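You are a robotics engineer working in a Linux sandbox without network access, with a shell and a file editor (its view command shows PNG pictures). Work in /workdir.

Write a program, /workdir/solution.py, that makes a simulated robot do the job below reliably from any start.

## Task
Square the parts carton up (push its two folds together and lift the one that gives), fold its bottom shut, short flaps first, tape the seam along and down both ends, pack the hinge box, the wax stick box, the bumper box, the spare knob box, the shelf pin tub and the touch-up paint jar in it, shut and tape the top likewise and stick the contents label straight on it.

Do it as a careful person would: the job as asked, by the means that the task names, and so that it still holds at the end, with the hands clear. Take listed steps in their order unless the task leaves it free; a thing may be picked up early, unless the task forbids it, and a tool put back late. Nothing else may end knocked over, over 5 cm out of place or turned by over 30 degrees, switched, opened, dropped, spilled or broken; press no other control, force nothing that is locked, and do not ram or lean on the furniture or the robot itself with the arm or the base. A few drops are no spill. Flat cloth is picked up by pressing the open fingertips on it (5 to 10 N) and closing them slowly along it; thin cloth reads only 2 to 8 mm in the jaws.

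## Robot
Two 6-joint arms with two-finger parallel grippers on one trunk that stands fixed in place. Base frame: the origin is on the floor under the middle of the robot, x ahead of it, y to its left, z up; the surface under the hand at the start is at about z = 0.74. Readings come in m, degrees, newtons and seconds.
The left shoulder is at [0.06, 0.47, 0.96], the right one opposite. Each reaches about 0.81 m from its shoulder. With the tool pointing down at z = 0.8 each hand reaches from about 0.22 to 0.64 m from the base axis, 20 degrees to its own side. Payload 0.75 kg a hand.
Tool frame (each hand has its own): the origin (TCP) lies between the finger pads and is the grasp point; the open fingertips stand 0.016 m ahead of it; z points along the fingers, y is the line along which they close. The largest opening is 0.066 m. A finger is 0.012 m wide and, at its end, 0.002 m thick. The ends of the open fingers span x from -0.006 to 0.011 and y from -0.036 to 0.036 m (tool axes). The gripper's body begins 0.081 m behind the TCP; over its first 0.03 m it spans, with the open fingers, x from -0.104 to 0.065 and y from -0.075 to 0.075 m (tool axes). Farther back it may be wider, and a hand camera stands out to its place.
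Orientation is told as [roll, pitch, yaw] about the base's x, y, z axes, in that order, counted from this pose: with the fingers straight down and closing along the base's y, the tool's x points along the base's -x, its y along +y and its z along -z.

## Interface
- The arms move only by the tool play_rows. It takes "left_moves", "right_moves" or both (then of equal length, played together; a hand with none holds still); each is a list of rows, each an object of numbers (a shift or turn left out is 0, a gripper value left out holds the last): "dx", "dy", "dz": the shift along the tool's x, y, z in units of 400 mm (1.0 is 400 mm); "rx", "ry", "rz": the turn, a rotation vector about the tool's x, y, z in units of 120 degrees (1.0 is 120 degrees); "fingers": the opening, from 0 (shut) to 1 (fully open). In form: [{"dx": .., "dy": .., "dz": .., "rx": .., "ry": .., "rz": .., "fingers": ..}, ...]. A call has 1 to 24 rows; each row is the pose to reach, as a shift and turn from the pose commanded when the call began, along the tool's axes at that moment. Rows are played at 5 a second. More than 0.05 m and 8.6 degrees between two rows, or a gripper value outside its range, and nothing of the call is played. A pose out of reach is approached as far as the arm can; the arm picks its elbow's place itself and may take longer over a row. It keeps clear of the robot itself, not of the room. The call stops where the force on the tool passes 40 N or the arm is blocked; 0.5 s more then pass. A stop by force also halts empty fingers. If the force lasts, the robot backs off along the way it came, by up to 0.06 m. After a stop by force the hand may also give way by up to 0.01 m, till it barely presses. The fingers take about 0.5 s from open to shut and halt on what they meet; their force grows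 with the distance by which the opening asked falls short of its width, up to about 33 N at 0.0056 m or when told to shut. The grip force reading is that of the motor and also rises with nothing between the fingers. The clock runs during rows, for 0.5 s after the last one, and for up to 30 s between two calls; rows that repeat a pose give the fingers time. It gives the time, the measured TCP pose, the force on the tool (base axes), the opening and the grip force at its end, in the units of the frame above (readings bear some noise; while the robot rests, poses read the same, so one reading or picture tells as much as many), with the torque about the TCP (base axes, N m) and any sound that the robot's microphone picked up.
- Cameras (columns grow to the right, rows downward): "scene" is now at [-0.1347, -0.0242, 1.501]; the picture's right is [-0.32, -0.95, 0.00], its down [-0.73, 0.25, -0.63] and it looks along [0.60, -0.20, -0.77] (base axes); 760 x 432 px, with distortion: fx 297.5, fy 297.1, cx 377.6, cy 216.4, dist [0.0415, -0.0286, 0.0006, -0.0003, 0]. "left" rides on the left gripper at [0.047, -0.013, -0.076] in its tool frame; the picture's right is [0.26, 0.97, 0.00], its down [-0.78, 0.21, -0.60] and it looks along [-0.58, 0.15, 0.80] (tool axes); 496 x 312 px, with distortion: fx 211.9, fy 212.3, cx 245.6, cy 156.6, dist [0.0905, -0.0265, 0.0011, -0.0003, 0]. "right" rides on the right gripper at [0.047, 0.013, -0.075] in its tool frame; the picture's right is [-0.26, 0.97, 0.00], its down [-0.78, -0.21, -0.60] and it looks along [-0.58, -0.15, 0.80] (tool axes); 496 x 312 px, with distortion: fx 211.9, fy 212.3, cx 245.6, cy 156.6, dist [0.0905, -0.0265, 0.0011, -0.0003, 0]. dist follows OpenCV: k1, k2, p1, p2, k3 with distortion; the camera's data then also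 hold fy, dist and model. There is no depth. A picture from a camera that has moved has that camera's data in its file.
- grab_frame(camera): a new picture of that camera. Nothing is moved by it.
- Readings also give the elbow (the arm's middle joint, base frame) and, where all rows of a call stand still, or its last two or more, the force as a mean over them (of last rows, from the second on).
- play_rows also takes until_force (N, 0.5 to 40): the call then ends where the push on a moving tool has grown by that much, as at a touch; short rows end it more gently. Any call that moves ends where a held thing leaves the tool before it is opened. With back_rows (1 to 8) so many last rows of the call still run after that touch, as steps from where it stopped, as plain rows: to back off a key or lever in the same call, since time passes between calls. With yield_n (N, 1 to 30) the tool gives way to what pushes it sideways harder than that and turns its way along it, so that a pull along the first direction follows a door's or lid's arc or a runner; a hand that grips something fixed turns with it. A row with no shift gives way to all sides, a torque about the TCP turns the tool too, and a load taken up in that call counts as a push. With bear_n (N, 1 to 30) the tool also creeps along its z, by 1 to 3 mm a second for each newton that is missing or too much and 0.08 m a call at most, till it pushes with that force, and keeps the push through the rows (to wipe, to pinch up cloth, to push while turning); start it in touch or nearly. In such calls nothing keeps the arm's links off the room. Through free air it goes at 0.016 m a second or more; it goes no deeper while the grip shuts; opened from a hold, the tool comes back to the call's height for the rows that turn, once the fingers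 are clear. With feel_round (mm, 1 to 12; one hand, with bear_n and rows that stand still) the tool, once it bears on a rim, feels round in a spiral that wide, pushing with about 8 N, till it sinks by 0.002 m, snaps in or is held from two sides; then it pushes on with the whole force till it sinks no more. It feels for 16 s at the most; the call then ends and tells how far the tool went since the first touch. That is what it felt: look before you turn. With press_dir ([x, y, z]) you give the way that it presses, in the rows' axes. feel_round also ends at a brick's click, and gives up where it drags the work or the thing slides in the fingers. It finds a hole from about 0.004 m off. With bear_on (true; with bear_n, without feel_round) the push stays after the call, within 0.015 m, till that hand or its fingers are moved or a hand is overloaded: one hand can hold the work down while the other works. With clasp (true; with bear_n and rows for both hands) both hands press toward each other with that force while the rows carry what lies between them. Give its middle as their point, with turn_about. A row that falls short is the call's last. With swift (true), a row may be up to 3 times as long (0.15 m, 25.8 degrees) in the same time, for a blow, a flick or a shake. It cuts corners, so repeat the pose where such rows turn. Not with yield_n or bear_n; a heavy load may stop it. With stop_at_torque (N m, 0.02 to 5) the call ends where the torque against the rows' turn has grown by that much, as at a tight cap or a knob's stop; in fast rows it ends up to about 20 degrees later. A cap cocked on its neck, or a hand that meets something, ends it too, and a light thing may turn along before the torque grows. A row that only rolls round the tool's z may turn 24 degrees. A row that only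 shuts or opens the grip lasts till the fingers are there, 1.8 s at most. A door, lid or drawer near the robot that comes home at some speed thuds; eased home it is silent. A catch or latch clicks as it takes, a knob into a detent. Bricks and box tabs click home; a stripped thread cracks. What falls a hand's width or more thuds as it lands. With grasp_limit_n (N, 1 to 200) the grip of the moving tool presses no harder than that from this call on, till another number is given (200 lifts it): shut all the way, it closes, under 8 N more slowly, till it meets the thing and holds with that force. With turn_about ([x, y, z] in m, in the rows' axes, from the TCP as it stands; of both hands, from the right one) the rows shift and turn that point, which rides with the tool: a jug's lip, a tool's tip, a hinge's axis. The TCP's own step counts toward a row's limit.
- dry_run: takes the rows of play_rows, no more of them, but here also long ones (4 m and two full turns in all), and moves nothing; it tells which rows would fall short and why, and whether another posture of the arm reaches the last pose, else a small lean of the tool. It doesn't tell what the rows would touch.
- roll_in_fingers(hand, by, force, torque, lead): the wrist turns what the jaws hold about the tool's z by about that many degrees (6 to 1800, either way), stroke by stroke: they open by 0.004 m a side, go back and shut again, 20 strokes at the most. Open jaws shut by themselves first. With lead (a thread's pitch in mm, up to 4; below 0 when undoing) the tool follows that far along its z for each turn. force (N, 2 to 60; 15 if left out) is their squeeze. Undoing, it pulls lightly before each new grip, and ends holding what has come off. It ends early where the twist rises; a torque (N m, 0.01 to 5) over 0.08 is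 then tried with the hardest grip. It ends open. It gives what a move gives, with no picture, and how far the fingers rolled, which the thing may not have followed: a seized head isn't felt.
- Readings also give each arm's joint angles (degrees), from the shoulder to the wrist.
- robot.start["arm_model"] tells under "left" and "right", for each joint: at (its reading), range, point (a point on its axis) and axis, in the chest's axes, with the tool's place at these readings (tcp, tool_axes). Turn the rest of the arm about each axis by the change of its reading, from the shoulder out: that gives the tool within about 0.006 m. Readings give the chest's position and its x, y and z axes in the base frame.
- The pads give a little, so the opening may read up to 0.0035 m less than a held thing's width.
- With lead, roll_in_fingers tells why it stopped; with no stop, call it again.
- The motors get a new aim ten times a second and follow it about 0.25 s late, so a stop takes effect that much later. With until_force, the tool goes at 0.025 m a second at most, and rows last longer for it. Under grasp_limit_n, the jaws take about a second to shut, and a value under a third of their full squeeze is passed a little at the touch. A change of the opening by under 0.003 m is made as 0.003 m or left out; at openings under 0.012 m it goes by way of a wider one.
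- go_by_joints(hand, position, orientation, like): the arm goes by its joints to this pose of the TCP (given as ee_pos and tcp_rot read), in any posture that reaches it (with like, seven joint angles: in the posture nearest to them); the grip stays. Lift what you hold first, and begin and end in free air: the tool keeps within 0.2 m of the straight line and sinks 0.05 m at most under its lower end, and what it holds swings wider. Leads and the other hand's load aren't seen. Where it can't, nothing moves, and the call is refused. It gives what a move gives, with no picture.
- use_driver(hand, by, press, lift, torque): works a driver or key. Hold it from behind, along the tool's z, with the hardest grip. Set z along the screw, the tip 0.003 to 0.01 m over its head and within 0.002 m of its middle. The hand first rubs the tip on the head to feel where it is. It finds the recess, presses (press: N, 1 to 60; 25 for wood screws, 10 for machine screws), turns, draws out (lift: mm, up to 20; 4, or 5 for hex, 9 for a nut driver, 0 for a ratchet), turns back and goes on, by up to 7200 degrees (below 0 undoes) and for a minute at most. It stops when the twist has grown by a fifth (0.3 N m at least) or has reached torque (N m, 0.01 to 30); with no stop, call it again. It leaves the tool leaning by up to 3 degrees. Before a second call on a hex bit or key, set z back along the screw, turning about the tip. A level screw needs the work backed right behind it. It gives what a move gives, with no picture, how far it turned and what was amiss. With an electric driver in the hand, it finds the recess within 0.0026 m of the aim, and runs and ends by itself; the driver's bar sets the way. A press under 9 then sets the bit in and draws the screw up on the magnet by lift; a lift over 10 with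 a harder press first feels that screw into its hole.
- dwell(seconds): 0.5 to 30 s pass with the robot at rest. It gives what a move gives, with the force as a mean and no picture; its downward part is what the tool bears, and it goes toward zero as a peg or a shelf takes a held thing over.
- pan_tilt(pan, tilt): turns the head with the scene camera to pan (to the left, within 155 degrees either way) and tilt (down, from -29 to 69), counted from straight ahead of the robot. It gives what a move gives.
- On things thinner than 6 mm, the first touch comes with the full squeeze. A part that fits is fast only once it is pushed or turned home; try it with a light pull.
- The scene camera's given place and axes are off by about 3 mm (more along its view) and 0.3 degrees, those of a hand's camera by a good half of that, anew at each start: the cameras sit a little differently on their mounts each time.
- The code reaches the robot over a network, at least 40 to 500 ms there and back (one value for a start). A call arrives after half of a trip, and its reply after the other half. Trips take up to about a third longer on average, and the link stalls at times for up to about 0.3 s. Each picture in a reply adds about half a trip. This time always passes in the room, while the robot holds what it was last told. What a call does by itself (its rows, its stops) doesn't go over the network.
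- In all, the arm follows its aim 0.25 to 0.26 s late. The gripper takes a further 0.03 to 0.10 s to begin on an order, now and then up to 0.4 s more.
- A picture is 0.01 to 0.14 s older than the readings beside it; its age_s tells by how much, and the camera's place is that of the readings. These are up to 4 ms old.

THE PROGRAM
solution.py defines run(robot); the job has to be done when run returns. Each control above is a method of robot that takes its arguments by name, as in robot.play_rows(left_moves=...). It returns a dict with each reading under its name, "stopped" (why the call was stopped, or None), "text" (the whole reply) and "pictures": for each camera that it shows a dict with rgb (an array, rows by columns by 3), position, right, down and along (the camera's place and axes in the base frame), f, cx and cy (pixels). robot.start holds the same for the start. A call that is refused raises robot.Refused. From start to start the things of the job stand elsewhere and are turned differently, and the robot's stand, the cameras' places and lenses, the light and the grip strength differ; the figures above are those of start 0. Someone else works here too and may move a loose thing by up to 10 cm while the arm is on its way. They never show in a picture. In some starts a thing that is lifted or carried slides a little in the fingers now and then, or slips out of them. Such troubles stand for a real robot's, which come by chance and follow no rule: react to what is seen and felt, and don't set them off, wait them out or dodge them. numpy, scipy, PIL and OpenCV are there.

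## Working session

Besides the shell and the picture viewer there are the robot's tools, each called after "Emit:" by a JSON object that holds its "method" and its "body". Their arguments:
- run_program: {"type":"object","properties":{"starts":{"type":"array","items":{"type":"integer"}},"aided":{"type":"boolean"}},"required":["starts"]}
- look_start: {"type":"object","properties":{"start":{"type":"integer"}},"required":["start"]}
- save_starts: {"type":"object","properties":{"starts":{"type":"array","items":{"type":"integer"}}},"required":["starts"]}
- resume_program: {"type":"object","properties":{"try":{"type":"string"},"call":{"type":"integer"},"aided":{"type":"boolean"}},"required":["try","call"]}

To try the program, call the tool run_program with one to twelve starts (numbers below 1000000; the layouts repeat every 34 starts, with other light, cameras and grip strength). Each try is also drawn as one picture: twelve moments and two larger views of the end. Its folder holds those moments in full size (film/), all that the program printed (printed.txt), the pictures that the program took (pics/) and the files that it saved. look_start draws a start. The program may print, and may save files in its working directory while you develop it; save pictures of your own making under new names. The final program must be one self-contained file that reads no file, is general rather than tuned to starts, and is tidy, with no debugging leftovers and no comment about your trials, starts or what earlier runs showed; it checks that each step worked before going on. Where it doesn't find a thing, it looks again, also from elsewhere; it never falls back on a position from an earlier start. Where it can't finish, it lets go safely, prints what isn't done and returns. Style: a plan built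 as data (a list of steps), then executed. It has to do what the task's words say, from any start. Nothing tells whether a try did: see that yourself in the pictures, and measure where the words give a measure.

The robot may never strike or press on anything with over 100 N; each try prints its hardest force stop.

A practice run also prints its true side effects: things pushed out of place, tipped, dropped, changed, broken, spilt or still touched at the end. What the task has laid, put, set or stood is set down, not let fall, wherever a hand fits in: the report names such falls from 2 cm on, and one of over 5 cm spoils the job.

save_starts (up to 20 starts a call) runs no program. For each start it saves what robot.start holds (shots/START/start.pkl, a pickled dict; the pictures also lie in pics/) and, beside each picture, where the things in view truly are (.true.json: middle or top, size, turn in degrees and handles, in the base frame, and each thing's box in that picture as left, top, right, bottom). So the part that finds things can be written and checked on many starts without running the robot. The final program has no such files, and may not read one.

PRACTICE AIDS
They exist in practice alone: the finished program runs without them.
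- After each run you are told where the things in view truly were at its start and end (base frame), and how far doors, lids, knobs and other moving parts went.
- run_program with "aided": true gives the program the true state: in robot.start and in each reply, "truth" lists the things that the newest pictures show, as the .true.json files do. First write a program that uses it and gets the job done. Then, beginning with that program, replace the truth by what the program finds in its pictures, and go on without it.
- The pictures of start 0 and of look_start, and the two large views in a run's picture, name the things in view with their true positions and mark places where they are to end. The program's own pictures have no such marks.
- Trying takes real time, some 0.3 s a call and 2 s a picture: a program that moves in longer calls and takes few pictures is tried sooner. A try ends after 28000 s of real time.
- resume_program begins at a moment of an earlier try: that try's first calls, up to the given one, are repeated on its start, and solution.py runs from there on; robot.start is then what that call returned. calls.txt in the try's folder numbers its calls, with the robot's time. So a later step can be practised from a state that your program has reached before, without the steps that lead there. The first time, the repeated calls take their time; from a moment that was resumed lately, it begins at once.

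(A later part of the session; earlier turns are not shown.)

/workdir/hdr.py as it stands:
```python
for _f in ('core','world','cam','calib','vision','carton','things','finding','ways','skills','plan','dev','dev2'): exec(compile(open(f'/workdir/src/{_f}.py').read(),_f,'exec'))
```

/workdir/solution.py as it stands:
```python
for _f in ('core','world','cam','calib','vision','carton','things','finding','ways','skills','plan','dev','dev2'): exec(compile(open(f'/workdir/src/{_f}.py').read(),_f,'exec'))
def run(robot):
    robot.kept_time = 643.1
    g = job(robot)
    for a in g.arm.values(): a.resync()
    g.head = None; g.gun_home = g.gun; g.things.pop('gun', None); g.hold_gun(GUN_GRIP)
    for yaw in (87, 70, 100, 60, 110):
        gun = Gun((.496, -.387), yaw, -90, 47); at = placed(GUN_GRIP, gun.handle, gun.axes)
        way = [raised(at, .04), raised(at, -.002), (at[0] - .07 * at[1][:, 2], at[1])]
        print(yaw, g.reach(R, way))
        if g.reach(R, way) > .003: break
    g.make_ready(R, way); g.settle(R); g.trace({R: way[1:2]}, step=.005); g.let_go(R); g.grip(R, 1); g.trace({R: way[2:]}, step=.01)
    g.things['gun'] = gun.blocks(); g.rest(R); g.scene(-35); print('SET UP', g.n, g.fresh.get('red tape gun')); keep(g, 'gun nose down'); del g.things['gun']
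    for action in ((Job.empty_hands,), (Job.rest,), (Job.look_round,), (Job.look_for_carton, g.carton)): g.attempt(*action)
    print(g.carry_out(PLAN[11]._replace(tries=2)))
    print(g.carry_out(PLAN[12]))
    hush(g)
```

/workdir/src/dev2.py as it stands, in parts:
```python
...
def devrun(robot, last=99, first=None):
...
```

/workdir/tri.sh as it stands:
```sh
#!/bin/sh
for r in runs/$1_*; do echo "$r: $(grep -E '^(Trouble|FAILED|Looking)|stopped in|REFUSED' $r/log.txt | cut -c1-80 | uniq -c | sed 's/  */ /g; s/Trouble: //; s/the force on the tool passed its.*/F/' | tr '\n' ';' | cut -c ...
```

Emit:
{"method": "resume_program", "body": {"try": "094_start139", "call": 353, "aided": true}}

```text
start 139: the program ran to its end; ended at 1121 s after 174 calls; force stops 0; side effects: none; picture: runs/097_start139/film.png
truly, at the start (base frame, m): parts carton middle [0.449, -0.255, 0.742], turned -81.0 degrees; hinge box middle [0.359, 0.121, 0.76], turned 151.0 degrees; parts carton inside top [0.405, -0.262, 0.828], turned -81.0 degrees; wax stick box middle [0.354, -0.054, 0.751], turned -25.0 degrees; bumper box middle [0.462, 0.157, 0.75], turned 173.0 degrees; spare knob box middle [0.498, 0.023, 0.76], turned 178.0 degrees; shelf pin tub middle [0.567, 0.223, 0.757], turned -2.0 degrees; touch-up paint jar middle [0.418, 0.033, 0.761], turned 138.0 degrees; contents label middle [0.576, 0.072, 0.815], turned -94.0 degrees; parts carton left bottom flap middle [0.354, -0.234, 0.749], turned to 0.0 degrees (shut 90.0, open 0.0); parts carton front bottom flap middle [0.356, -0.269, 0.742], turned to 0.0 degrees (shut 90.0, open 0.0); parts carton left wall middle [0.443, -0.22, 0.749], turned to 2.0 degrees (shut 90.0, open 0.0); parts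 carton back bottom flap middle [0.382, -0.437, 0.752], turned to 0.0 degrees (shut 90.0, open 0.0); parts carton back wall middle [0.475, -0.423, 0.752], turned to 178.0 degrees (shut 90.0, open 0.0); parts carton left top flap middle [0.532, -0.206, 0.749], turned to 0.0 degrees (shut 90.0, open 0.0); parts carton front top flap middle [0.541, -0.24, 0.742], turned to 0.0 degrees (shut 90.0, open 0.0)
truly, at the end (base frame, m): parts carton middle [0.298, -0.169, 0.876], turned -60.0 degrees; parts carton inside top [0.373, -0.126, 0.921], turned -60.0 degrees; contents label middle [0.576, 0.072, 0.815], turned -94.0 degrees; parts carton left bottom flap middle [0.334, -0.059, 0.923], turned to 90.0 degrees (shut 90.0, open 0.0); parts carton left wall middle [0.314, -0.021, 0.876], turned to 89.2 degrees (shut 90.0, open 0.0); parts carton front bottom flap middle [0.335, -0.147, 0.927], turned to 90.2 degrees (shut 90.0, open 0.0); parts carton back bottom flap middle [0.412, -0.106, 0.927], turned to 90.3 degrees (shut 90.0, open 0.0); parts carton left top flap middle [0.314, -0.021, 0.787], turned to 0.0 degrees (shut 90.0, open 0.0); parts carton back wall middle [0.45, -0.085, 0.876], turned to 90.8 degrees (shut 90.0, open 0.0); parts carton front top flap middle [0.298, -0.168, 0.783], turned to 0.9 degrees (shut 90.0, open 0.0); parts carton back top flap middle [0.45, -0.085, 0.783], turned to -0.2 degrees (shut 90.0, open 0.0); parts carton right top flap middle [0.434, -0.233, 0.787], turned to 0.0 degrees (shut 90.0, open 0.0); label feeder middle [0.602, 0.07, 0.777], turned -94.0 degrees
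truly, parts that move: parts carton left bottom flap turns from 90 (shut) to 0 (open) degrees: 0 at the start, 0 to 90.2 on the way, 90 at the end; parts carton front bottom flap turns from 90 (shut) to 0 (open) degrees: 0 at the start, 0 to 90.3 on the way, 90.2 at the end; parts carton left wall turns from 90 (shut) to 0 (open) degrees: 2 at the start, 2 to 89.2 on the way, 89.2 at the end; parts carton back bottom flap turns from 90 (shut) to 0 (open) degrees: 0 at the start, 0 to 90.3 on the way, 90.3 at the end; parts carton back wall turns from 90 (shut) to 0 (open) degrees: 178 at the start, 90.8 to 178 on the way, 90.8 at the end; parts carton left top flap turns from 90 (shut) to 0 (open) degrees: 0 at the start, 0 to 0 on the way, 0 at the end; parts carton front top flap turns from 90 (shut) to 0 (open) degrees: 0 at the start, 0 to 1.4 on the way, 0.9 at the end; parts carton right bottom flap turns from 90 (shut) to 0 (open) degrees: 87.9 at the start, 87.9 to 90.2 on the way, 90 at the end
```

```bash
cd /workdir && cut -c1-230 runs/097_start139/log.txt | grep -v "see hinge\|see wax\|see bump\|see spare\|see shelf\|see touch" | head -80
```

```text
87 0.04123055311699094
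SET UP 335 None
KEEP gun nose down time 754.7 n 335
  fallen [(90, 7, 150, 0.54), (-90, 47, -32, 0.5), (90, 7, 149, 0.47), (0, 0, 121, 0.46), (-90, 47, -34, 0.46), (-90, -21, 149, 0.44), (-90, -21, 145, 0.44)] [ 0.6585 -0.4258  0.7598]
#341 see tape gun  [0.54]
  fallen [(-90, -21, 146, 0.4), (-90, -21, 147, 0.39), (-90, -21, 146, 0.37), (90, 7, 148, 0.36), (180, 0, 144, 0.36), (90, 7, 150, 0.35), (-90, -21, 147, 0.35)] [ 0.655  -0.4268  0.7727]
#344 see tape gun [126. -43.] 59 [0.4]
  fallen [(-90, 47, -31, 0.54), (90, 7, 149, 0.5), (-90, 47, -34, 0.47), (0, 0, 117, 0.46), (0, 0, 121, 0.46), (90, 7, 149, 0.45), (-90, -21, 145, 0.44)] [ 0.5051 -0.3346  0.9062]
#347 see tape gun  [0.54]
  fallen [(-90, 47, 90, 0.81), (-90, 47, 89, 0.81), (-90, 47, 79, 0.6), (-90, -21, -176, 0.4), (0, 0, 162, 0.3), (90, 7, -170, 0.29), (0, 0, 149, 0.28)] [ 0.5325 -0.3846  0.9062]
#350 see tape gun [ 3. -1.] 3 [0.81]
#353 see carton at [ 0.374 -0.128] -61.4 sh 3 fl [88. 51.] err [ 2. -2.  1.] -0.5 sh 1.8 true 88 47 [0.94]
#354 see carton at [ 0.374 -0.128] -61.5 sh 3 fl [90. 51.] err [ 3. -2.  1.] -0.6 sh 1.7 true 88 47 [0.94]
#355 see carton at [ 0.374 -0.128] -61.4 sh 3 fl [90. 51.] err [ 2. -2.  1.] -0.5 sh 1.7 true 88 47 [0.94]
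  fallen [(90, 7, 148, 0.5), (-90, -21, 145, 0.48), (90, 7, 149, 0.47), (-90, -21, 148, 0.47), (-90, -21, 147, 0.47), (180, 0, -57, 0.45), (0, 0, 118, 0.44)] [ 0.6568 -0.4229  0.7598]
#359 see tape gun  [0.5]
  fallen [(-90, -21, 146, 0.42), (-90, -21, 146, 0.38), (0, 0, 121, 0.36), (90, 7, 148, 0.34), (-90, -21, 148, 0.33), (-90, 47, 24, 0.33), (90, 7, 146, 0.32)] [ 0.6585 -0.4309  0.7727]
#362 see tape gun [129. -47.] 59 [0.42]
  fallen [(-90, -21, 147, 0.53), (-90, -21, 147, 0.5), (90, 7, 148, 0.5), (180, 0, -58, 0.45), (180, 0, -57, 0.45), (-90, -21, 145, 0.45), (0, 0, -56, 0.45)] [ 0.6553 -0.4272  0.7727]
#365 see tape gun  [0.53]
  fallen [(-90, 47, 89, 0.83), (-90, 47, 89, 0.81), (-90, 47, 89, 0.8), (0, 0, 161, 0.35), (180, 0, 152, 0.32), (-90, -21, 162, 0.31), (180, 0, 158, 0.3)] [ 0.5325 -0.3845  0.9062]
#368 see tape gun [ 3. -1.] 2 [0.83]
  best 0.0253 9
  righting [ 0.39   -0.5567  0.8433] -47.0 -28 [-13.  13.  88.]
  gun 0.046
#378  r p[ 0.441 -0.566  0.833] e[ 1. -4.  7.] dq[-0.4 -1.9  1.1  0.6 -1.1  1.2] F[ 2. -1. -5.] o0.046
  fallen [(0, 0, -8, 1.0), (0, 0, -8, 1.0), (0, 0, -8, 1.0), (-90, -21, 10, 0.81), (-90, -21, 11, 0.77), (-90, -21, 5, 0.65), (180, 0, 12, 0.61)] [ 0.3727 -0.5585  0.769 ]
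#382 see tape gun [ 3. -1.] -1 [1.]
  best 0.0097 2
  righting [ 0.5115 -0.6741  0.769 ] 7.65832406272807 0 [-22.   2. 171.]
  gun 0.0218
#389  r p[ 0.571 -0.672  0.78 ] e[ 4. -5.  8.] dq[-0.5 -0.3 -1.   0.5  0.5 -0.8] F[ 0. -0. -3.] o0.0218
  fallen [(0, 0, 10, 0.97), (0, 0, 10, 0.97), (0, 0, 10, 0.97), (-90, -21, 32, 0.8), (-90, -21, 32, 0.78), (-90, -21, 33, 0.78), (180, 0, 32, 0.76)] [ 0.5172 -0.6854  0.769 ]
#394 see tape gun  [0.98]
#395 see tape gun  [0.79 0.98]
  tilt 10
#400 see tape gun [ 2. -1.] -1 [0.82 1.  ]
  tilt 10
#404 see tape gun [ 0. -3.] -0 [0.8]
  tilt 10
#407 gun r p[ 0.569 -0.677  0.773] e[-1. -1.  1.] dq[-0.1 -0.4  0.6 -0.1  0.5  0.3] F[-2. -0.  0.] o0.046
  gun 0.023 29.9
#409  r p[ 0.564 -0.67   0.779] e[-4. -1. -6.] dq[-0.3  0.2  0.8  0.1  0.5  0.2] F[-5.  2. -5.] o0.0226
   true   [0.0546 0.     0.003 ] [ 0.  -0.5  0. ]
#411  r p[ 0.552 -0.589  0.825] e[-1. -1.  0.] dq[-0.1 -0.4  0.4  0.3  0.4 -0.9] F[-3. -1. -1.] o0.0218
   true   [0.0543 0.     0.0026] [ 0.  -2.7 -0. ]
#412  r p[ 0.551 -0.589  0.879] e[-1. -1. -6.] dq[-0.1  0.5  0.1  0.3  0.3 -0.5] F[ 2. -0. -7.] o0.0218
   true   [0.0542 0.     0.0031] [-0.  -3.2 -0. ]
#418 see carton at [ 0.374 -0.128] -61.5 sh 3 fl [91. 51.] err [ 1. -2.  1.] -0.1 sh 1.8 true 88 49 47 [0.96]
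#420 see carton at [ 0.374 -0.128] -61.2 sh 2 fl [91. 51.] err [ 1. -2.  1.] 0.3 sh 1.1 true 88 88 49 47 [0.95]
#422 press l p[ 0.337 -0.056  0.946] e[1. 2. 2.] dq[-0.  -0.4  0.1  1.   0.4 -0.6] F[-0.  2. 16.] o0.0647
#422  C[0.295, -0.166, 0.876] y-62 t90 lb=90 fb=90 bb=90 rb=90 lw=89 
#423 see carton at [ 0.374 -0.128] -61.0 sh 3 fl [90. 90.] err [ 2. -2.  0.] 0.5 sh 2.3 true 90 90 90 90 [0.97]
  gun grip [0.0549 0.     0.0065] [-0.   0.3  0. ] 0.67
   true   [0.0539 0.     0.0046] [ 0.  -2.4 -0. ]
428 r(169,-1,-25) lean -65 e[ 0. -3. -2.] F[-2.  0. -3.] o0.0218
429 r(160,0,-55) lean -65 e[ 1. -2. -3.] F[-0. -1. -3.] o0.0218
430 r(139,1,-65) lean -65 e[ 1. -2. -3.] F[-2. -2. -4.] o0.0218
432 r(132,0,-63) lean -66 e[-1. -1. -2.] F[ 3. -2. -6.] o0.0218
   >> 433 ['heard: rip']
433 r(131,1,-20) lean -65 e[-1. -1. -8.] F[  5.   0. -10.] o0.0218
   >> 434 ['heard: rip']
434 r(146,1,14) lean -40 e[ 1.  0. -5.] F[ 1.  1. -6.] o0.0218
435 r(108,5,23) lean -0 e[ 1.  2. -2.] F[ 0. -1. -6.] o0.0218
   >> 438 ['heard: rip']
438 r(109,-0,12) lean 0 e[ 0. -1.  1.] F[-0.  6.  1.] o0.0218
   >> 439 ['heard: rip, rip']
439 r(32,-1,12) lean 5 e[ 1. -1.  0.] F[-2.  2.  1.] o0.0218
#446 press l p[ 0.398 -0.028  0.936] e[-1.  1. -3.] dq[ 0.1  0.1  0.3  0.   0.1 -0.4] F[ 3. -2. 13.] o0.0
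#446  C[0.294, -0.166, 0.876] y-62 t90 lb=90 bb=90 fb=90 rb=90 lw=89 
  gun grip [0.0549 0.     0.0039] [-0.  -1.4  0. ] 0.66
   true   [0.0551 0.     0.0052] [ 0.  -2.4 -0. ]
   >> 449 ['heard: rip, rip, rip']
449 r(-107,-4,12) lean 10 e[ 1. -1. -0.] F[-7.  5.  3.] o0.0218
450 r(-118,-4,30) lean 24 e[ 1. -2.  4.] F[-3.  2. -3.] o0.0218
451 r(-152,-2,20) lean 55 e[ 1. -2.  7.] F[ 3. -1. -4.] o0.0218
452 r(-150,-1,-5) lean 69 e[-0. -1.  9.] F[ 2. -2. -4.] o0.0218
   >> 456 ['heard: rip']
456 r(-137,-2,-21) lean 68 e[  1.   1. -11.] F[-5. -0. -7.] o0.0222
   >> 457 ['heard: rip']
```

```bash
cd /workdir && cat hdr.py - > solution.py <<'E'
def run(robot): devrun(robot)
E
python3 lint.py; T=30 python3 mock.py 13 559.1 2>&1 | tail -8
```

```text
no attribute sum return errors(x), {camera: sum(g.sum() > 12 for g, shot in zip(good, shots) if s
lint done
== 22 put the tape gun back t=-1 real 40
  fallen [(0, 0, 9, 1)] [ 0.405  -0.7145  0.769 ]
== 23 lay the label on t=-1 real 41
  turn -40
  label pivot 0 1
== 24 press the label on, straight t=-1 real 43
  label at [ 0.0553 -0.1605  0.    ] 0
mock ok
```

Emit:
{"method": "run_program", "body": {"starts": [116,121,141,142,143,144,145,146,147,148,149,150], "aided": true}}

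```text
start 116: the program ran to its end; ended at 1660 s after 844 calls; force stops 1, the hardest at 40 N; side effects: none; picture: runs/098_start116/film.png
truly, at the start (base frame, m): parts carton middle [0.436, -0.301, 0.742], turned -95.0 degrees; hinge box middle [0.417, 0.049, 0.76], turned -104.0 degrees; parts carton inside top [0.391, -0.297, 0.828], turned -95.0 degrees; wax stick box middle [0.515, -0.062, 0.751], turned 160.0 degrees; bumper box middle [0.374, 0.136, 0.75], turned -6.0 degrees; spare knob box middle [0.42, -0.045, 0.76], turned -89.0 degrees; shelf pin tub middle [0.336, 0.02, 0.757], turned -44.0 degrees; touch-up paint jar middle [0.506, 0.038, 0.761], turned -109.0 degrees; contents label middle [0.588, 0.047, 0.815], turned -94.0 degrees; parts carton left bottom flap middle [0.349, -0.258, 0.749], turned to 0.0 degrees (shut 90.0, open 0.0); green light lead middle [0.396, 0.22, 0.743]; parts carton front bottom flap middle [0.342, -0.293, 0.742], turned to 0.0 degrees (shut 90.0, open 0.0); green plug middle [0.506, 0.172, 0.747], turned -90.0 degrees; parts carton left wall middle [0.439, -0.266, 0.749], turned to 2.0 degrees (shut 90.0, open 0.0); label feeder middle [0.614, 0.045, 0.777], turned -94.0 degrees; parts carton left top flap middle [0.528, -0.273, 0.749], turned to 0.0 degrees (shut 90.0, open 0.0)
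truly, at the end (base frame, m): parts carton middle [0.468, -0.088, 0.792], turned -64.0 degrees; contents label middle [0.432, -0.108, 0.845], turned -155.0 degrees
truly, parts that move: parts carton left bottom flap turns from 90 (shut) to 0 (open) degrees: 0 at the start, 0 to 139.2 on the way, 89.7 at the end; parts carton front bottom flap turns from 90 (shut) to 0 (open) degrees: 0 at the start, 0 to 90.3 on the way, 90 at the end; parts carton left wall turns from 90 (shut) to 0 (open) degrees: 2 at the start, 2 to 135 on the way, 89.7 at the end; parts carton left top flap turns from 90 (shut) to 0 (open) degrees: 0 at the start, 0 to 138.8 on the way, 90 at the end; parts carton back bottom flap turns from 90 (shut) to 0 (open) degrees: 0 at the start, 0 to 90.3 on the way, 90 at the end; parts carton back wall turns from 90 (shut) to 0 (open) degrees: 178 at the start, 45 to 178 on the way, 90.3 at the end; parts carton front top flap turns from 90 (shut) to 0 (open) degrees: 0 at the start, -2.6 to 90.3 on the way, 90.3 at the end; parts carton back top flap turns from 90 (shut) to 0 (open) degrees: 0 at the start, -0.6 to 90.3 on the way, 89.8 at the end

start 121: the program ran to its end; ended at 269 s after 137 calls; force stops 0; side effects: none; picture: runs/098_start121/film.png
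truly, at the start (base frame, m): parts carton middle [0.409, -0.161, 0.742], turned -89.0 degrees; hinge box middle [0.349, 0.135, 0.76], turned 8.0 degrees; parts carton inside top [0.364, -0.162, 0.828], turned -89.0 degrees; wax stick box middle [0.392, 0.019, 0.751], turned 49.0 degrees; bumper box middle [0.605, 0.265, 0.75], turned -19.0 degrees; spare knob box middle [0.433, 0.163, 0.76], turned -79.0 degrees; shelf pin tub middle [0.525, 0.179, 0.757], turned 83.0 degrees; touch-up paint jar middle [0.486, 0.052, 0.761], turned -14.0 degrees; contents label middle [0.599, 0.057, 0.815], turned -80.0 degrees; green light lead middle [0.396, 0.32, 0.743]; parts carton left bottom flap middle [0.319, -0.127, 0.749], turned to 0.0 degrees (shut 90.0, open 0.0); parts carton left wall middle [0.408, -0.126, 0.749], turned to 2.0 degrees (shut 90.0, open 0.0); green plug middle [0.506, 0.272, 0.747], turned -90.0 degrees; parts carton front bottom flap middle [0.315, -0.162, 0.742], turned to 0.0 degrees (shut 90.0, open 0.0); parts carton left top flap middle [0.498, -0.125, 0.749], turned to 0.0 degrees (shut 90.0, open 0.0); green plug middle [0.506, 0.368, 0.747], turned -90.0 degrees
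truly, at the end (base frame, m): hinge box middle [0.339, 0.216, 0.762], turned 15.0 degrees; bumper box middle [0.605, 0.265, 0.75], turned -19.0 degrees; spare knob box middle [0.433, 0.163, 0.76], turned -79.0 degrees; shelf pin tub middle [0.525, 0.179, 0.757], turned 83.0 degrees; blue light lead middle [0.396, 0.505, 0.743]; green light lead middle [0.396, 0.32, 0.743]; blue plug middle [0.506, 0.457, 0.747], turned -90.0 degrees; green plug middle [0.506, 0.368, 0.747], turned -90.0 degrees; green plug middle [0.506, 0.272, 0.747], turned -90.0 degrees
truly, parts that move: parts carton left bottom flap turns from 90 (shut) to 0 (open) degrees: 0 at the start, 0 to 0 on the way, 0 at the end; parts carton left wall turns from 90 (shut) to 0 (open) degrees: 2 at the start, 2 to 2 on the way, 2 at the end; parts carton front bottom flap turns from 90 (shut) to 0 (open) degrees: 0 at the start, 0 to 0 on the way, 0 at the end; parts carton left top flap turns from 90 (shut) to 0 (open) degrees: 0 at the start, 0 to 0 on the way, 0 at the end; parts carton front top flap turns from 90 (shut) to 0 (open) degrees: 0 at the start, 0 to 0 on the way, 0 at the end; parts carton back bottom flap turns from 90 (shut) to 0 (open) degrees: 0 at the start, 0 to 0 on the way, 0 at the end; parts carton back wall turns from 90 (shut) to 0 (open) degrees: 178 at the start, 178 to 178 on the way, 178 at the end; parts carton back top flap turns from 90 (shut) to 0 (open) degrees: 0 at the start, 0 to 0 on the way, 0 at the end
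FAILED set the items aside

start 141: the program ran to its end; ended at 1758 s after 839 calls; force stops 0; side effects: none; picture: runs/098_start141/film.png
truly, at the start (base frame, m): parts carton middle [0.435, -0.283, 0.742], turned -98.0 degrees; hinge box middle [0.349, 0.115, 0.76], turned 85.0 degrees; parts carton inside top [0.391, -0.276, 0.828], turned -98.0 degrees; wax stick box middle [0.358, -0.03, 0.751], turned 105.0 degrees; bumper box middle [0.633, 0.078, 0.75], turned 10.0 degrees; spare knob box middle [0.427, -0.01, 0.76], turned 77.0 degrees; shelf pin tub middle [0.508, 0.094, 0.757], turned 37.0 degrees; touch-up paint jar middle [0.442, 0.076, 0.761], turned 1.0 degrees; contents label middle [0.52, -0.04, 0.815], turned -107.0 degrees; parts carton left wall middle [0.44, -0.248, 0.749], turned to 2.0 degrees (shut 90.0, open 0.0); parts carton left bottom flap middle [0.351, -0.235, 0.749], turned to 0.0 degrees (shut 90.0, open 0.0); parts carton front bottom flap middle [0.342, -0.269, 0.742], turned to 0.0 degrees (shut 90.0, open 0.0); parts carton left top flap middle [0.529, -0.261, 0.749], turned to 0.0 degrees (shut 90.0, open 0.0); parts carton front top flap middle [0.528, -0.296, 0.742], turned to 0.0 degrees (shut 90.0, open 0.0); parts carton back wall middle [0.411, -0.451, 0.752], turned to 178.0 degrees (shut 90.0, open 0.0); parts carton back bottom flap middle [0.318, -0.438, 0.752], turned to 0.0 degrees (shut 90.0, open 0.0)
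truly, at the end (base frame, m): parts carton middle [0.449, -0.12, 0.792], turned -68.0 degrees; contents label middle [0.409, -0.138, 0.845], turned -160.0 degrees
truly, parts that move: parts carton left wall turns from 90 (shut) to 0 (open) degrees: 2 at the start, 2 to 135 on the way, 89.7 at the end; parts carton left bottom flap turns from 90 (shut) to 0 (open) degrees: 0 at the start, 0 to 139.1 on the way, 89.7 at the end; parts carton front bottom flap turns from 90 (shut) to 0 (open) degrees: 0 at the start, 0 to 90.3 on the way, 90 at the end; parts carton left top flap turns from 90 (shut) to 0 (open) degrees: 0 at the start, 0 to 139.2 on the way, 90 at the end; parts carton front top flap turns from 90 (shut) to 0 (open) degrees: 0 at the start, -0.6 to 90.3 on the way, 90.3 at the end; parts carton back wall turns from 90 (shut) to 0 (open) degrees: 178 at the start, 45 to 178 on the way, 90.3 at the end; parts carton back bottom flap turns from 90 (shut) to 0 (open) degrees: 0 at the start, 0 to 90.3 on the way, 90 at the end; parts carton back top flap turns from 90 (shut) to 0 (open) degrees: 0 at the start, 0 to 90.3 on the way, 89.8 at the end

start 142: the program ran to its end; ended at 1891 s after 921 calls; force stops 2, the hardest at 40 N; side effects: none; picture: runs/098_start142/film.png
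truly, at the start (base frame, m): hinge box middle [0.341, 0.087, 0.76], turned -66.0 degrees; parts carton inside top [0.488, -0.267, 0.828], turned -110.0 degrees; wax stick box middle [0.333, -0.062, 0.751], turned -92.0 degrees; bumper box middle [0.603, 0.121, 0.75], turned -176.0 degrees; spare knob box middle [0.496, -0.095, 0.76], turned 170.0 degrees; shelf pin tub middle [0.423, 0.07, 0.757], turned 5.0 degrees; touch-up paint jar middle [0.402, -0.037, 0.761], turned 156.0 degrees; contents label middle [0.505, 0.017, 0.815], turned -95.0 degrees; parts carton back bottom flap middle [0.383, -0.409, 0.752], turned to 0.0 degrees (shut 90.0, open 0.0); parts carton back wall middle [0.471, -0.442, 0.752], turned to 178.0 degrees (shut 90.0, open 0.0); parts carton right bottom flap middle [0.374, -0.444, 0.745], turned to -0.0 degrees (shut 90.0, open 0.0); parts carton front bottom flap middle [0.442, -0.25, 0.742], turned to 0.0 degrees (shut 90.0, open 0.0); parts carton left bottom flap middle [0.458, -0.219, 0.749], turned to 0.0 degrees (shut 90.0, open 0.0); label feeder middle [0.531, 0.015, 0.777], turned -95.0 degrees; parts carton back top flap middle [0.559, -0.475, 0.752], turned to 0.0 degrees (shut 90.0, open 0.0); parts carton left wall middle [0.542, -0.25, 0.749], turned to 2.0 degrees (shut 90.0, open 0.0)
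truly, at the end (base frame, m): parts carton middle [0.437, -0.093, 0.792], turned -71.0 degrees; contents label middle [0.398, -0.107, 0.845], turned -162.0 degrees
truly, parts that move: parts carton back bottom flap turns from 90 (shut) to 0 (open) degrees: 0 at the start, 0 to 90.3 on the way, 90 at the end; parts carton back wall turns from 90 (shut) to 0 (open) degrees: 178 at the start, 45 to 178 on the way, 90.4 at the end; parts carton right bottom flap turns from 90 (shut) to 0 (open) degrees: -0 at the start, -0 to 139.8 on the way, 89.7 at the end; parts carton front bottom flap turns from 90 (shut) to 0 (open) degrees: 0 at the start, 0 to 90.3 on the way, 90 at the end; parts carton left bottom flap turns from 90 (shut) to 0 (open) degrees: 0 at the start, 0 to 139.2 on the way, 89.7 at the end; parts carton back top flap turns from 90 (shut) to 0 (open) degrees: 0 at the start, -0.2 to 90.3 on the way, 89.7 at the end; parts carton left wall turns from 90 (shut) to 0 (open) degrees: 2 at the start, 2 to 135 on the way, 89.6 at the end; parts carton left top flap turns from 90 (shut) to 0 (open) degrees: 0 at the start, 0 to 139.1 on the way, 90 at the end

start 143: the program ran to its end; ended at 1656 s after 878 calls; force stops 0; side effects: none; picture: runs/098_start143/film.png
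truly, at the start (base frame, m): hinge box middle [0.346, 0.117, 0.76], turned -99.0 degrees; parts carton inside top [0.476, -0.187, 0.828], turned -102.0 degrees; wax stick box middle [0.365, 0.006, 0.751], turned -98.0 degrees; bumper box middle [0.516, 0.2, 0.75], turned 85.0 degrees; spare knob box middle [0.429, 0.208, 0.76], turned 62.0 degrees; shelf pin tub middle [0.509, 0.083, 0.757], turned -179.0 degrees; touch-up paint jar middle [0.46, 0.002, 0.761], turned -169.0 degrees; contents label middle [0.601, 0.053, 0.815], turned -88.0 degrees; green light lead middle [0.396, 0.32, 0.743]; parts carton left bottom flap middle [0.438, -0.143, 0.749], turned to 0.0 degrees (shut 90.0, open 0.0); green plug middle [0.506, 0.272, 0.747], turned -90.0 degrees; parts carton front bottom flap middle [0.427, -0.177, 0.742], turned to 0.0 degrees (shut 90.0, open 0.0); label feeder middle [0.627, 0.055, 0.777], turned -88.0 degrees; parts carton back bottom flap middle [0.392, -0.343, 0.752], turned to 0.0 degrees (shut 90.0, open 0.0); green plug middle [0.506, 0.368, 0.747], turned -90.0 degrees; parts carton left wall middle [0.526, -0.161, 0.749], turned to 2.0 degrees (shut 90.0, open 0.0)
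truly, at the end (base frame, m): parts carton middle [0.471, -0.101, 0.792], turned -65.0 degrees; contents label middle [0.431, -0.119, 0.845], turned -156.0 degrees; red tape gun middle [0.512, -0.588, 0.769], turned -6.0 degrees
truly, parts that move: parts carton left bottom flap turns from 90 (shut) to 0 (open) degrees: 0 at the start, 0 to 139.2 on the way, 89.7 at the end; parts carton front bottom flap turns from 90 (shut) to 0 (open) degrees: 0 at the start, 0 to 90.3 on the way, 90 at the end; parts carton back bottom flap turns from 90 (shut) to 0 (open) degrees: 0 at the start, 0 to 90.3 on the way, 90 at the end; parts carton left wall turns from 90 (shut) to 0 (open) degrees: 2 at the start, 2 to 135 on the way, 89.6 at the end; parts carton left top flap turns from 90 (shut) to 0 (open) degrees: 0 at the start, 0 to 138.8 on the way, 90 at the end; parts carton front top flap turns from 90 (shut) to 0 (open) degrees: 0 at the start, -1.7 to 90.3 on the way, 90.3 at the end; parts carton back wall turns from 90 (shut) to 0 (open) degrees: 178 at the start, 45 to 178 on the way, 90.4 at the end; parts carton right bottom flap turns from 90 (shut) to 0 (open) degrees: -0 at the start, -0 to 139.4 on the way, 89.7 at the end

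start 144: the program ran to its end; ended at 1767 s after 847 calls; force stops 0; side effects: none; picture: runs/098_start144/film.png
truly, at the start (base frame, m): parts carton middle [0.47, -0.272, 0.742], turned -86.0 degrees; hinge box middle [0.336, 0.099, 0.76], turned -103.0 degrees; parts carton inside top [0.426, -0.275, 0.828], turned -86.0 degrees; wax stick box middle [0.423, 0.046, 0.751], turned -98.0 degrees; bumper box middle [0.395, -0.06, 0.75], turned 162.0 degrees; spare knob box middle [0.575, 0.13, 0.76], turned 103.0 degrees; shelf pin tub middle [0.615, -0.108, 0.757], turned -103.0 degrees; touch-up paint jar middle [0.511, -0.063, 0.761], turned -72.0 degrees; contents label middle [0.594, 0.014, 0.815], turned -86.0 degrees; parts carton left bottom flap middle [0.378, -0.244, 0.749], turned to 0.0 degrees (shut 90.0, open 0.0); parts carton front bottom flap middle [0.377, -0.279, 0.742], turned to 0.0 degrees (shut 90.0, open 0.0); parts carton left wall middle [0.468, -0.237, 0.749], turned to 2.0 degrees (shut 90.0, open 0.0); parts carton back bottom flap middle [0.388, -0.448, 0.752], turned to 0.0 degrees (shut 90.0, open 0.0); parts carton back wall middle [0.482, -0.442, 0.752], turned to 178.0 degrees (shut 90.0, open 0.0); green light lead middle [0.396, 0.22, 0.743]; parts carton left top flap middle [0.558, -0.231, 0.749], turned to 0.0 degrees (shut 90.0, open 0.0)
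truly, at the end (base frame, m): parts carton middle [0.468, -0.085, 0.792], turned -64.0 degrees; contents label middle [0.433, -0.106, 0.845], turned -154.0 degrees; red tape gun middle [0.475, -0.647, 0.769], turned 24.0 degrees
truly, parts that move: parts carton left bottom flap turns from 90 (shut) to 0 (open) degrees: 0 at the start, 0 to 139.1 on the way, 89.7 at the end; parts carton front bottom flap turns from 90 (shut) to 0 (open) degrees: 0 at the start, 0 to 90.3 on the way, 90 at the end; parts carton left wall turns from 90 (shut) to 0 (open) degrees: 2 at the start, 2 to 135 on the way, 89.7 at the end; parts carton back bottom flap turns from 90 (shut) to 0 (open) degrees: 0 at the start, 0 to 90.3 on the way, 90 at the end; parts carton back wall turns from 90 (shut) to 0 (open) degrees: 178 at the start, 45 to 178 on the way, 90.3 at the end; parts carton left top flap turns from 90 (shut) to 0 (open) degrees: 0 at the start, 0 to 139.2 on the way, 90 at the end; parts carton front top flap turns from 90 (shut) to 0 (open) degrees: 0 at the start, -1.5 to 90.3 on the way, 90.3 at the end; parts carton right bottom flap turns from 90 (shut) to 0 (open) degrees: -0 at the start, -0 to 139.7 on the way, 89.7 at the end

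start 145: the program ran to its end; ended at 1492 s after 797 calls; force stops 0; side effects: none; picture: runs/098_start145/film.png
truly, at the start (base frame, m): parts carton middle [0.467, -0.19, 0.742], turned -64.0 degrees; hinge box middle [0.395, 0.151, 0.76], turned 113.0 degrees; parts carton inside top [0.427, -0.209, 0.828], turned -64.0 degrees; wax stick box middle [0.366, 0.036, 0.751], turned -116.0 degrees; bumper box middle [0.518, 0.173, 0.75], turned 123.0 degrees; spare knob box middle [0.445, -0.003, 0.76], turned -128.0 degrees; shelf pin tub middle [0.599, 0.261, 0.757], turned 0.0 degrees; touch-up paint jar middle [0.521, 0.08, 0.761], turned 71.0 degrees; contents label middle [0.641, 0.088, 0.815], turned -102.0 degrees; parts carton left bottom flap middle [0.371, -0.198, 0.749], turned to 0.0 degrees (shut 90.0, open 0.0); parts carton front bottom flap middle [0.383, -0.231, 0.742], turned to 0.0 degrees (shut 90.0, open 0.0); green light lead middle [0.396, 0.32, 0.743]; parts carton left wall middle [0.452, -0.158, 0.749], turned to 2.0 degrees (shut 90.0, open 0.0); green plug middle [0.506, 0.272, 0.747], turned -90.0 degrees; parts carton left top flap middle [0.533, -0.119, 0.749], turned to 0.0 degrees (shut 90.0, open 0.0); parts carton front top flap middle [0.552, -0.149, 0.742], turned to 0.0 degrees (shut 90.0, open 0.0)
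truly, at the end (base frame, m): parts carton middle [0.47, -0.085, 0.792], turned -64.0 degrees; contents label middle [0.431, -0.106, 0.845], turned -154.0 degrees; red tape gun middle [0.47, -0.583, 0.769], turned -1.0 degrees
truly, parts that move: parts carton left bottom flap turns from 90 (shut) to 0 (open) degrees: 0 at the start, 0 to 139 on the way, 89.7 at the end; parts carton front bottom flap turns from 90 (shut) to 0 (open) degrees: 0 at the start, 0 to 90.3 on the way, 90 at the end; parts carton left wall turns from 90 (shut) to 0 (open) degrees: 2 at the start, 2 to 135 on the way, 89.6 at the end; parts carton left top flap turns from 90 (shut) to 0 (open) degrees: 0 at the start, 0 to 139 on the way, 90 at the end; parts carton front top flap turns from 90 (shut) to 0 (open) degrees: 0 at the start, -0.8 to 90.3 on the way, 90.3 at the end; parts carton back bottom flap turns from 90 (shut) to 0 (open) degrees: 0 at the start, 0 to 90.3 on the way, 90 at the end; parts carton back wall turns from 90 (shut) to 0 (open) degrees: 178 at the start, 45 to 178 on the way, 90.4 at the end; parts carton right bottom flap turns from 90 (shut) to 0 (open) degrees: -0 at the start, -0 to 139.6 on the way, 89.7 at the end

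start 146: the program ran to its end; ended at 1671 s after 860 calls; force stops 0; side effects: none; picture: runs/098_start146/film.png
truly, at the start (base frame, m): hinge box middle [0.344, 0.085, 0.76], turned 4.0 degrees; parts carton inside top [0.425, -0.266, 0.828], turned -88.0 degrees; wax stick box middle [0.372, -0.034, 0.751], turned -158.0 degrees; bumper box middle [0.448, 0.083, 0.75], turned -178.0 degrees; spare knob box middle [0.451, -0.104, 0.76], turned 12.0 degrees; shelf pin tub middle [0.531, 0.049, 0.757], turned -150.0 degrees; touch-up paint jar middle [0.479, -0.028, 0.761], turned 178.0 degrees; contents label middle [0.628, 0.045, 0.815], turned -108.0 degrees; parts carton back bottom flap middle [0.381, -0.437, 0.752], turned to 0.0 degrees (shut 90.0, open 0.0); parts carton back wall middle [0.475, -0.434, 0.752], turned to 178.0 degrees (shut 90.0, open 0.0); parts carton front bottom flap middle [0.376, -0.267, 0.742], turned to 0.0 degrees (shut 90.0, open 0.0); parts carton left bottom flap middle [0.379, -0.232, 0.749], turned to 0.0 degrees (shut 90.0, open 0.0); parts carton left wall middle [0.469, -0.229, 0.749], turned to 2.0 degrees (shut 90.0, open 0.0); parts carton back top flap middle [0.569, -0.432, 0.752], turned to 0.0 degrees (shut 90.0, open 0.0); parts carton front top flap middle [0.564, -0.262, 0.742], turned to 0.0 degrees (shut 90.0, open 0.0); parts carton left top flap middle [0.559, -0.227, 0.749], turned to 0.0 degrees (shut 90.0, open 0.0)
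truly, at the end (base frame, m): parts carton middle [0.481, -0.084, 0.792], turned -64.0 degrees; contents label middle [0.444, -0.105, 0.845], turned -154.0 degrees; red tape gun middle [0.477, -0.641, 0.769], turned 20.0 degrees
truly, parts that move: parts carton back bottom flap turns from 90 (shut) to 0 (open) degrees: 0 at the start, 0 to 90.3 on the way, 90 at the end; parts carton back wall turns from 90 (shut) to 0 (open) degrees: 178 at the start, 45 to 178 on the way, 90.3 at the end; parts carton front bottom flap turns from 90 (shut) to 0 (open) degrees: 0 at the start, 0 to 90.3 on the way, 90 at the end; parts carton left bottom flap turns from 90 (shut) to 0 (open) degrees: 0 at the start, 0 to 138.8 on the way, 89.7 at the end; parts carton left wall turns from 90 (shut) to 0 (open) degrees: 2 at the start, 2 to 135 on the way, 89.7 at the end; parts carton back top flap turns from 90 (shut) to 0 (open) degrees: 0 at the start, 0 to 90.3 on the way, 89.8 at the end; parts carton front top flap turns from 90 (shut) to 0 (open) degrees: 0 at the start, 0 to 90.3 on the way, 90.3 at the end; parts carton left top flap turns from 90 (shut) to 0 (open) degrees: 0 at the start, 0 to 138.8 on the way, 90 at the end

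start 147: the program ran to its end; ended at 1810 s after 856 calls; force stops 0; side effects: none; picture: runs/098_start147/film.png
truly, at the start (base frame, m): parts carton middle [0.463, -0.179, 0.742], turned -68.0 degrees; hinge box middle [0.357, 0.073, 0.76], turned -64.0 degrees; parts carton inside top [0.421, -0.196, 0.828], turned -68.0 degrees; wax stick box middle [0.376, -0.01, 0.751], turned -3.0 degrees; bumper box middle [0.404, 0.21, 0.75], turned 38.0 degrees; spare knob box middle [0.515, 0.104, 0.76], turned -21.0 degrees; shelf pin tub middle [0.588, 0.246, 0.757], turned -167.0 degrees; touch-up paint jar middle [0.52, 0.017, 0.761], turned 59.0 degrees; contents label middle [0.644, 0.086, 0.815], turned -108.0 degrees; parts carton left bottom flap middle [0.366, -0.18, 0.749], turned to 0.0 degrees (shut 90.0, open 0.0); parts carton front bottom flap middle [0.376, -0.214, 0.742], turned to 0.0 degrees (shut 90.0, open 0.0); parts carton left wall middle [0.449, -0.147, 0.749], turned to 2.0 degrees (shut 90.0, open 0.0); green light lead middle [0.396, 0.32, 0.743]; parts carton left top flap middle [0.533, -0.113, 0.749], turned to 0.0 degrees (shut 90.0, open 0.0); green plug middle [0.506, 0.272, 0.747], turned -90.0 degrees; parts carton front top flap middle [0.55, -0.144, 0.742], turned to 0.0 degrees (shut 90.0, open 0.0)
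truly, at the end (base frame, m): parts carton middle [0.48, -0.088, 0.792], turned -64.0 degrees; contents label middle [0.444, -0.104, 0.845], turned -155.0 degrees; red tape gun middle [0.514, -0.567, 0.769], turned -4.0 degrees
truly, parts that move: parts carton left bottom flap turns from 90 (shut) to 0 (open) degrees: 0 at the start, 0 to 138.8 on the way, 89.7 at the end; parts carton front bottom flap turns from 90 (shut) to 0 (open) degrees: 0 at the start, 0 to 90.3 on the way, 90 at the end; parts carton left wall turns from 90 (shut) to 0 (open) degrees: 2 at the start, 2 to 135 on the way, 89.8 at the end; parts carton left top flap turns from 90 (shut) to 0 (open) degrees: 0 at the start, 0 to 139.3 on the way, 90 at the end; parts carton front top flap turns from 90 (shut) to 0 (open) degrees: 0 at the start, -1.2 to 90.3 on the way, 90.3 at the end; parts carton back bottom flap turns from 90 (shut) to 0 (open) degrees: 0 at the start, 0 to 90.3 on the way, 90 at the end; parts carton back wall turns from 90 (shut) to 0 (open) degrees: 178 at the start, 45 to 178 on the way, 90.2 at the end; parts carton back top flap turns from 90 (shut) to 0 (open) degrees: 0 at the start, 0 to 90.3 on the way, 89.8 at the end

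start 148: the program ran to its end; ended at 1758 s after 867 calls; force stops 1, the hardest at 45 N; side effects: none; picture: runs/098_start148/film.png
truly, at the start (base frame, m): hinge box middle [0.341, 0.11, 0.76], turned -37.0 degrees; parts carton inside top [0.419, -0.261, 0.828], turned -91.0 degrees; wax stick box middle [0.327, -0.031, 0.751], turned 31.0 degrees; bumper box middle [0.432, 0.086, 0.75], turned -91.0 degrees; spare knob box middle [0.41, -0.013, 0.76], turned 103.0 degrees; shelf pin tub middle [0.502, 0.039, 0.757], turned -79.0 degrees; touch-up paint jar middle [0.543, -0.033, 0.761], turned -77.0 degrees; contents label middle [0.593, 0.068, 0.815], turned -91.0 degrees; parts carton left bottom flap middle [0.374, -0.225, 0.749], turned to 0.0 degrees (shut 90.0, open 0.0); parts carton front bottom flap middle [0.37, -0.26, 0.742], turned to 0.0 degrees (shut 90.0, open 0.0); parts carton left wall middle [0.464, -0.227, 0.749], turned to 2.0 degrees (shut 90.0, open 0.0); parts carton back bottom flap middle [0.367, -0.43, 0.752], turned to 0.0 degrees (shut 90.0, open 0.0); parts carton left top flap middle [0.554, -0.228, 0.749], turned to 0.0 degrees (shut 90.0, open 0.0); parts carton back wall middle [0.461, -0.432, 0.752], turned to 178.0 degrees (shut 90.0, open 0.0); parts carton front top flap middle [0.557, -0.263, 0.742], turned to 0.0 degrees (shut 90.0, open 0.0); green light lead middle [0.396, 0.22, 0.743]
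truly, at the end (base frame, m): parts carton middle [0.481, -0.086, 0.792], turned -64.0 degrees; contents label middle [0.444, -0.101, 0.845], turned -154.0 degrees; red tape gun middle [0.465, -0.634, 0.769], turned 18.0 degrees
truly, parts that move: parts carton left bottom flap turns from 90 (shut) to 0 (open) degrees: 0 at the start, 0 to 138.9 on the way, 89.7 at the end; parts carton front bottom flap turns from 90 (shut) to 0 (open) degrees: 0 at the start, 0 to 90.3 on the way, 90 at the end; parts carton left wall turns from 90 (shut) to 0 (open) degrees: 2 at the start, 2 to 135 on the way, 89.7 at the end; parts carton back bottom flap turns from 90 (shut) to 0 (open) degrees: 0 at the start, 0 to 90.3 on the way, 90 at the end; parts carton left top flap turns from 90 (shut) to 0 (open) degrees: 0 at the start, 0 to 138.8 on the way, 90 at the end; parts carton back wall turns from 90 (shut) to 0 (open) degrees: 178 at the start, 45 to 178 on the way, 90.3 at the end; parts carton front top flap turns from 90 (shut) to 0 (open) degrees: 0 at the start, -0.6 to 90.3 on the way, 90.3 at the end; parts carton back top flap turns from 90 (shut) to 0 (open) degrees: 0 at the start, 0 to 90.3 on the way, 89.8 at the end

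start 149: the program ran to its end; ended at 1606 s after 845 calls; force stops 0; side effects: none; picture: runs/098_start149/film.png
truly, at the start (base frame, m): parts carton middle [0.47, -0.26, 0.742], turned -90.0 degrees; hinge box middle [0.413, 0.051, 0.76], turned 120.0 degrees; parts carton inside top [0.425, -0.26, 0.828], turned -90.0 degrees; wax stick box middle [0.506, -0.045, 0.751], turned 69.0 degrees; bumper box middle [0.57, 0.107, 0.75], turned -22.0 degrees; spare knob box middle [0.314, -0.073, 0.76], turned -76.0 degrees; shelf pin tub middle [0.331, 0.132, 0.757], turned 42.0 degrees; touch-up paint jar middle [0.329, 0.069, 0.761], turned 92.0 degrees; contents label middle [0.59, 0.005, 0.815], turned -90.0 degrees; green light lead middle [0.396, 0.22, 0.743]; green plug middle [0.506, 0.172, 0.747], turned -90.0 degrees; parts carton left bottom flap middle [0.38, -0.225, 0.749], turned to 0.0 degrees (shut 90.0, open 0.0); parts carton front bottom flap middle [0.376, -0.26, 0.742], turned to 0.0 degrees (shut 90.0, open 0.0); green plug middle [0.506, 0.268, 0.747], turned -90.0 degrees; label feeder middle [0.616, 0.005, 0.777], turned -90.0 degrees; parts carton left wall middle [0.47, -0.225, 0.749], turned to 2.0 degrees (shut 90.0, open 0.0)
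truly, at the end (base frame, m): parts carton middle [0.483, -0.084, 0.792], turned -65.0 degrees; contents label middle [0.446, -0.103, 0.845], turned -155.0 degrees; red tape gun middle [0.494, -0.69, 0.769], turned 9.0 degrees
truly, parts that move: parts carton left bottom flap turns from 90 (shut) to 0 (open) degrees: 0 at the start, 0 to 139 on the way, 89.7 at the end; parts carton front bottom flap turns from 90 (shut) to 0 (open) degrees: 0 at the start, 0 to 90.3 on the way, 90 at the end; parts carton left wall turns from 90 (shut) to 0 (open) degrees: 2 at the start, 2 to 135 on the way, 89.8 at the end; parts carton back bottom flap turns from 90 (shut) to 0 (open) degrees: 0 at the start, 0 to 90.3 on the way, 90 at the end; parts carton left top flap turns from 90 (shut) to 0 (open) degrees: 0 at the start, 0 to 138.9 on the way, 90 at the end; parts carton front top flap turns from 90 (shut) to 0 (open) degrees: 0 at the start, -0.7 to 90.3 on the way, 90.3 at the end; parts carton back wall turns from 90 (shut) to 0 (open) degrees: 178 at the start, 45 to 178 on the way, 90.2 at the end; parts carton back top flap turns from 90 (shut) to 0 (open) degrees: 0 at the start, 0 to 90.3 on the way, 89.8 at the end

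start 150: the program ran to its end; ended at 1894 s after 838 calls; force stops 0; side effects: none; picture: runs/098_start150/film.png
truly, at the start (base frame, m): parts carton middle [0.436, -0.301, 0.742], turned -95.0 degrees; hinge box middle [0.417, 0.049, 0.76], turned -104.0 degrees; parts carton inside top [0.391, -0.297, 0.828], turned -95.0 degrees; wax stick box middle [0.515, -0.062, 0.751], turned 160.0 degrees; bumper box middle [0.374, 0.136, 0.75], turned -6.0 degrees; spare knob box middle [0.42, -0.045, 0.76], turned -89.0 degrees; shelf pin tub middle [0.336, 0.02, 0.757], turned -44.0 degrees; touch-up paint jar middle [0.506, 0.038, 0.761], turned -109.0 degrees; contents label middle [0.588, 0.047, 0.815], turned -94.0 degrees; parts carton left wall middle [0.439, -0.266, 0.749], turned to 2.0 degrees (shut 90.0, open 0.0); parts carton left bottom flap middle [0.349, -0.258, 0.749], turned to 0.0 degrees (shut 90.0, open 0.0); parts carton front bottom flap middle [0.342, -0.293, 0.742], turned to 0.0 degrees (shut 90.0, open 0.0); parts carton left top flap middle [0.528, -0.273, 0.749], turned to 0.0 degrees (shut 90.0, open 0.0); parts carton front top flap middle [0.529, -0.309, 0.742], turned to 0.0 degrees (shut 90.0, open 0.0); parts carton back wall middle [0.421, -0.47, 0.752], turned to 178.0 degrees (shut 90.0, open 0.0); parts carton back bottom flap middle [0.328, -0.462, 0.752], turned to 0.0 degrees (shut 90.0, open 0.0)
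truly, at the end (base frame, m): parts carton middle [0.472, -0.086, 0.792], turned -64.0 degrees; contents label middle [0.435, -0.106, 0.845], turned -154.0 degrees
truly, parts that move: parts carton left wall turns from 90 (shut) to 0 (open) degrees: 2 at the start, 2 to 135 on the way, 89.8 at the end; parts carton left bottom flap turns from 90 (shut) to 0 (open) degrees: 0 at the start, 0 to 139.2 on the way, 89.7 at the end; parts carton front bottom flap turns from 90 (shut) to 0 (open) degrees: 0 at the start, 0 to 90.3 on the way, 90 at the end; parts carton left top flap turns from 90 (shut) to 0 (open) degrees: 0 at the start, 0 to 139 on the way, 90 at the end; parts carton front top flap turns from 90 (shut) to 0 (open) degrees: 0 at the start, 0 to 90.3 on the way, 90.3 at the end; parts carton back wall turns from 90 (shut) to 0 (open) degrees: 178 at the start, 45 to 178 on the way, 90.2 at the end; parts carton back bottom flap turns from 90 (shut) to 0 (open) degrees: 0 at the start, 0 to 90.3 on the way, 90 at the end; parts carton back top flap turns from 90 (shut) to 0 (open) degrees: 0 at the start, 0 to 90.3 on the way, 89.7 at the end
```

```bash
cd /workdir; ./tri.sh 098 | cut -c1-200; sed -n '/== 4 /,$p' runs/098_start121/log.txt | cut -c1-200 | head -80
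```

```text
runs/098_start116:  1 >> 243 ['stopped in row 4 (left hand): F;
runs/098_start121:  5 the fingers missed the hinge box; 1 FAILED 2;
runs/098_start141: 
runs/098_start142:  1 >> 251 ['stopped in row 3 (left hand): F; 1 >> 252 ['stopped in row 6 (left hand): F;
runs/098_start143:  1 the fingers missed the spare knob box;
runs/098_start144:  1 >> REFUSED 501 go_by_joints it found no way there; nothing moved [ 40. 16. ;
runs/098_start145: 
runs/098_start146:  1 the wax stick box is not where it was; 1 >> REFUSED 178 go_by_joints it found no way there; nothing moved [ -27. 11.; 1 >> REFUSED 518 go_by_joints it found no way there; nothing
runs/098_start147: 
runs/098_start148:  1 >> REFUSED 165 go_by_joints it found no way there; nothing moved [ -27. 12.; 1 >> 235 ['stopped in row 15 (right hand): F;
runs/098_start149:  1 >> REFUSED 161 go_by_joints it found no way there; nothing moved [ -9. 13. ;
runs/098_start150:  1 the fingers missed the shelf pin tub;
```

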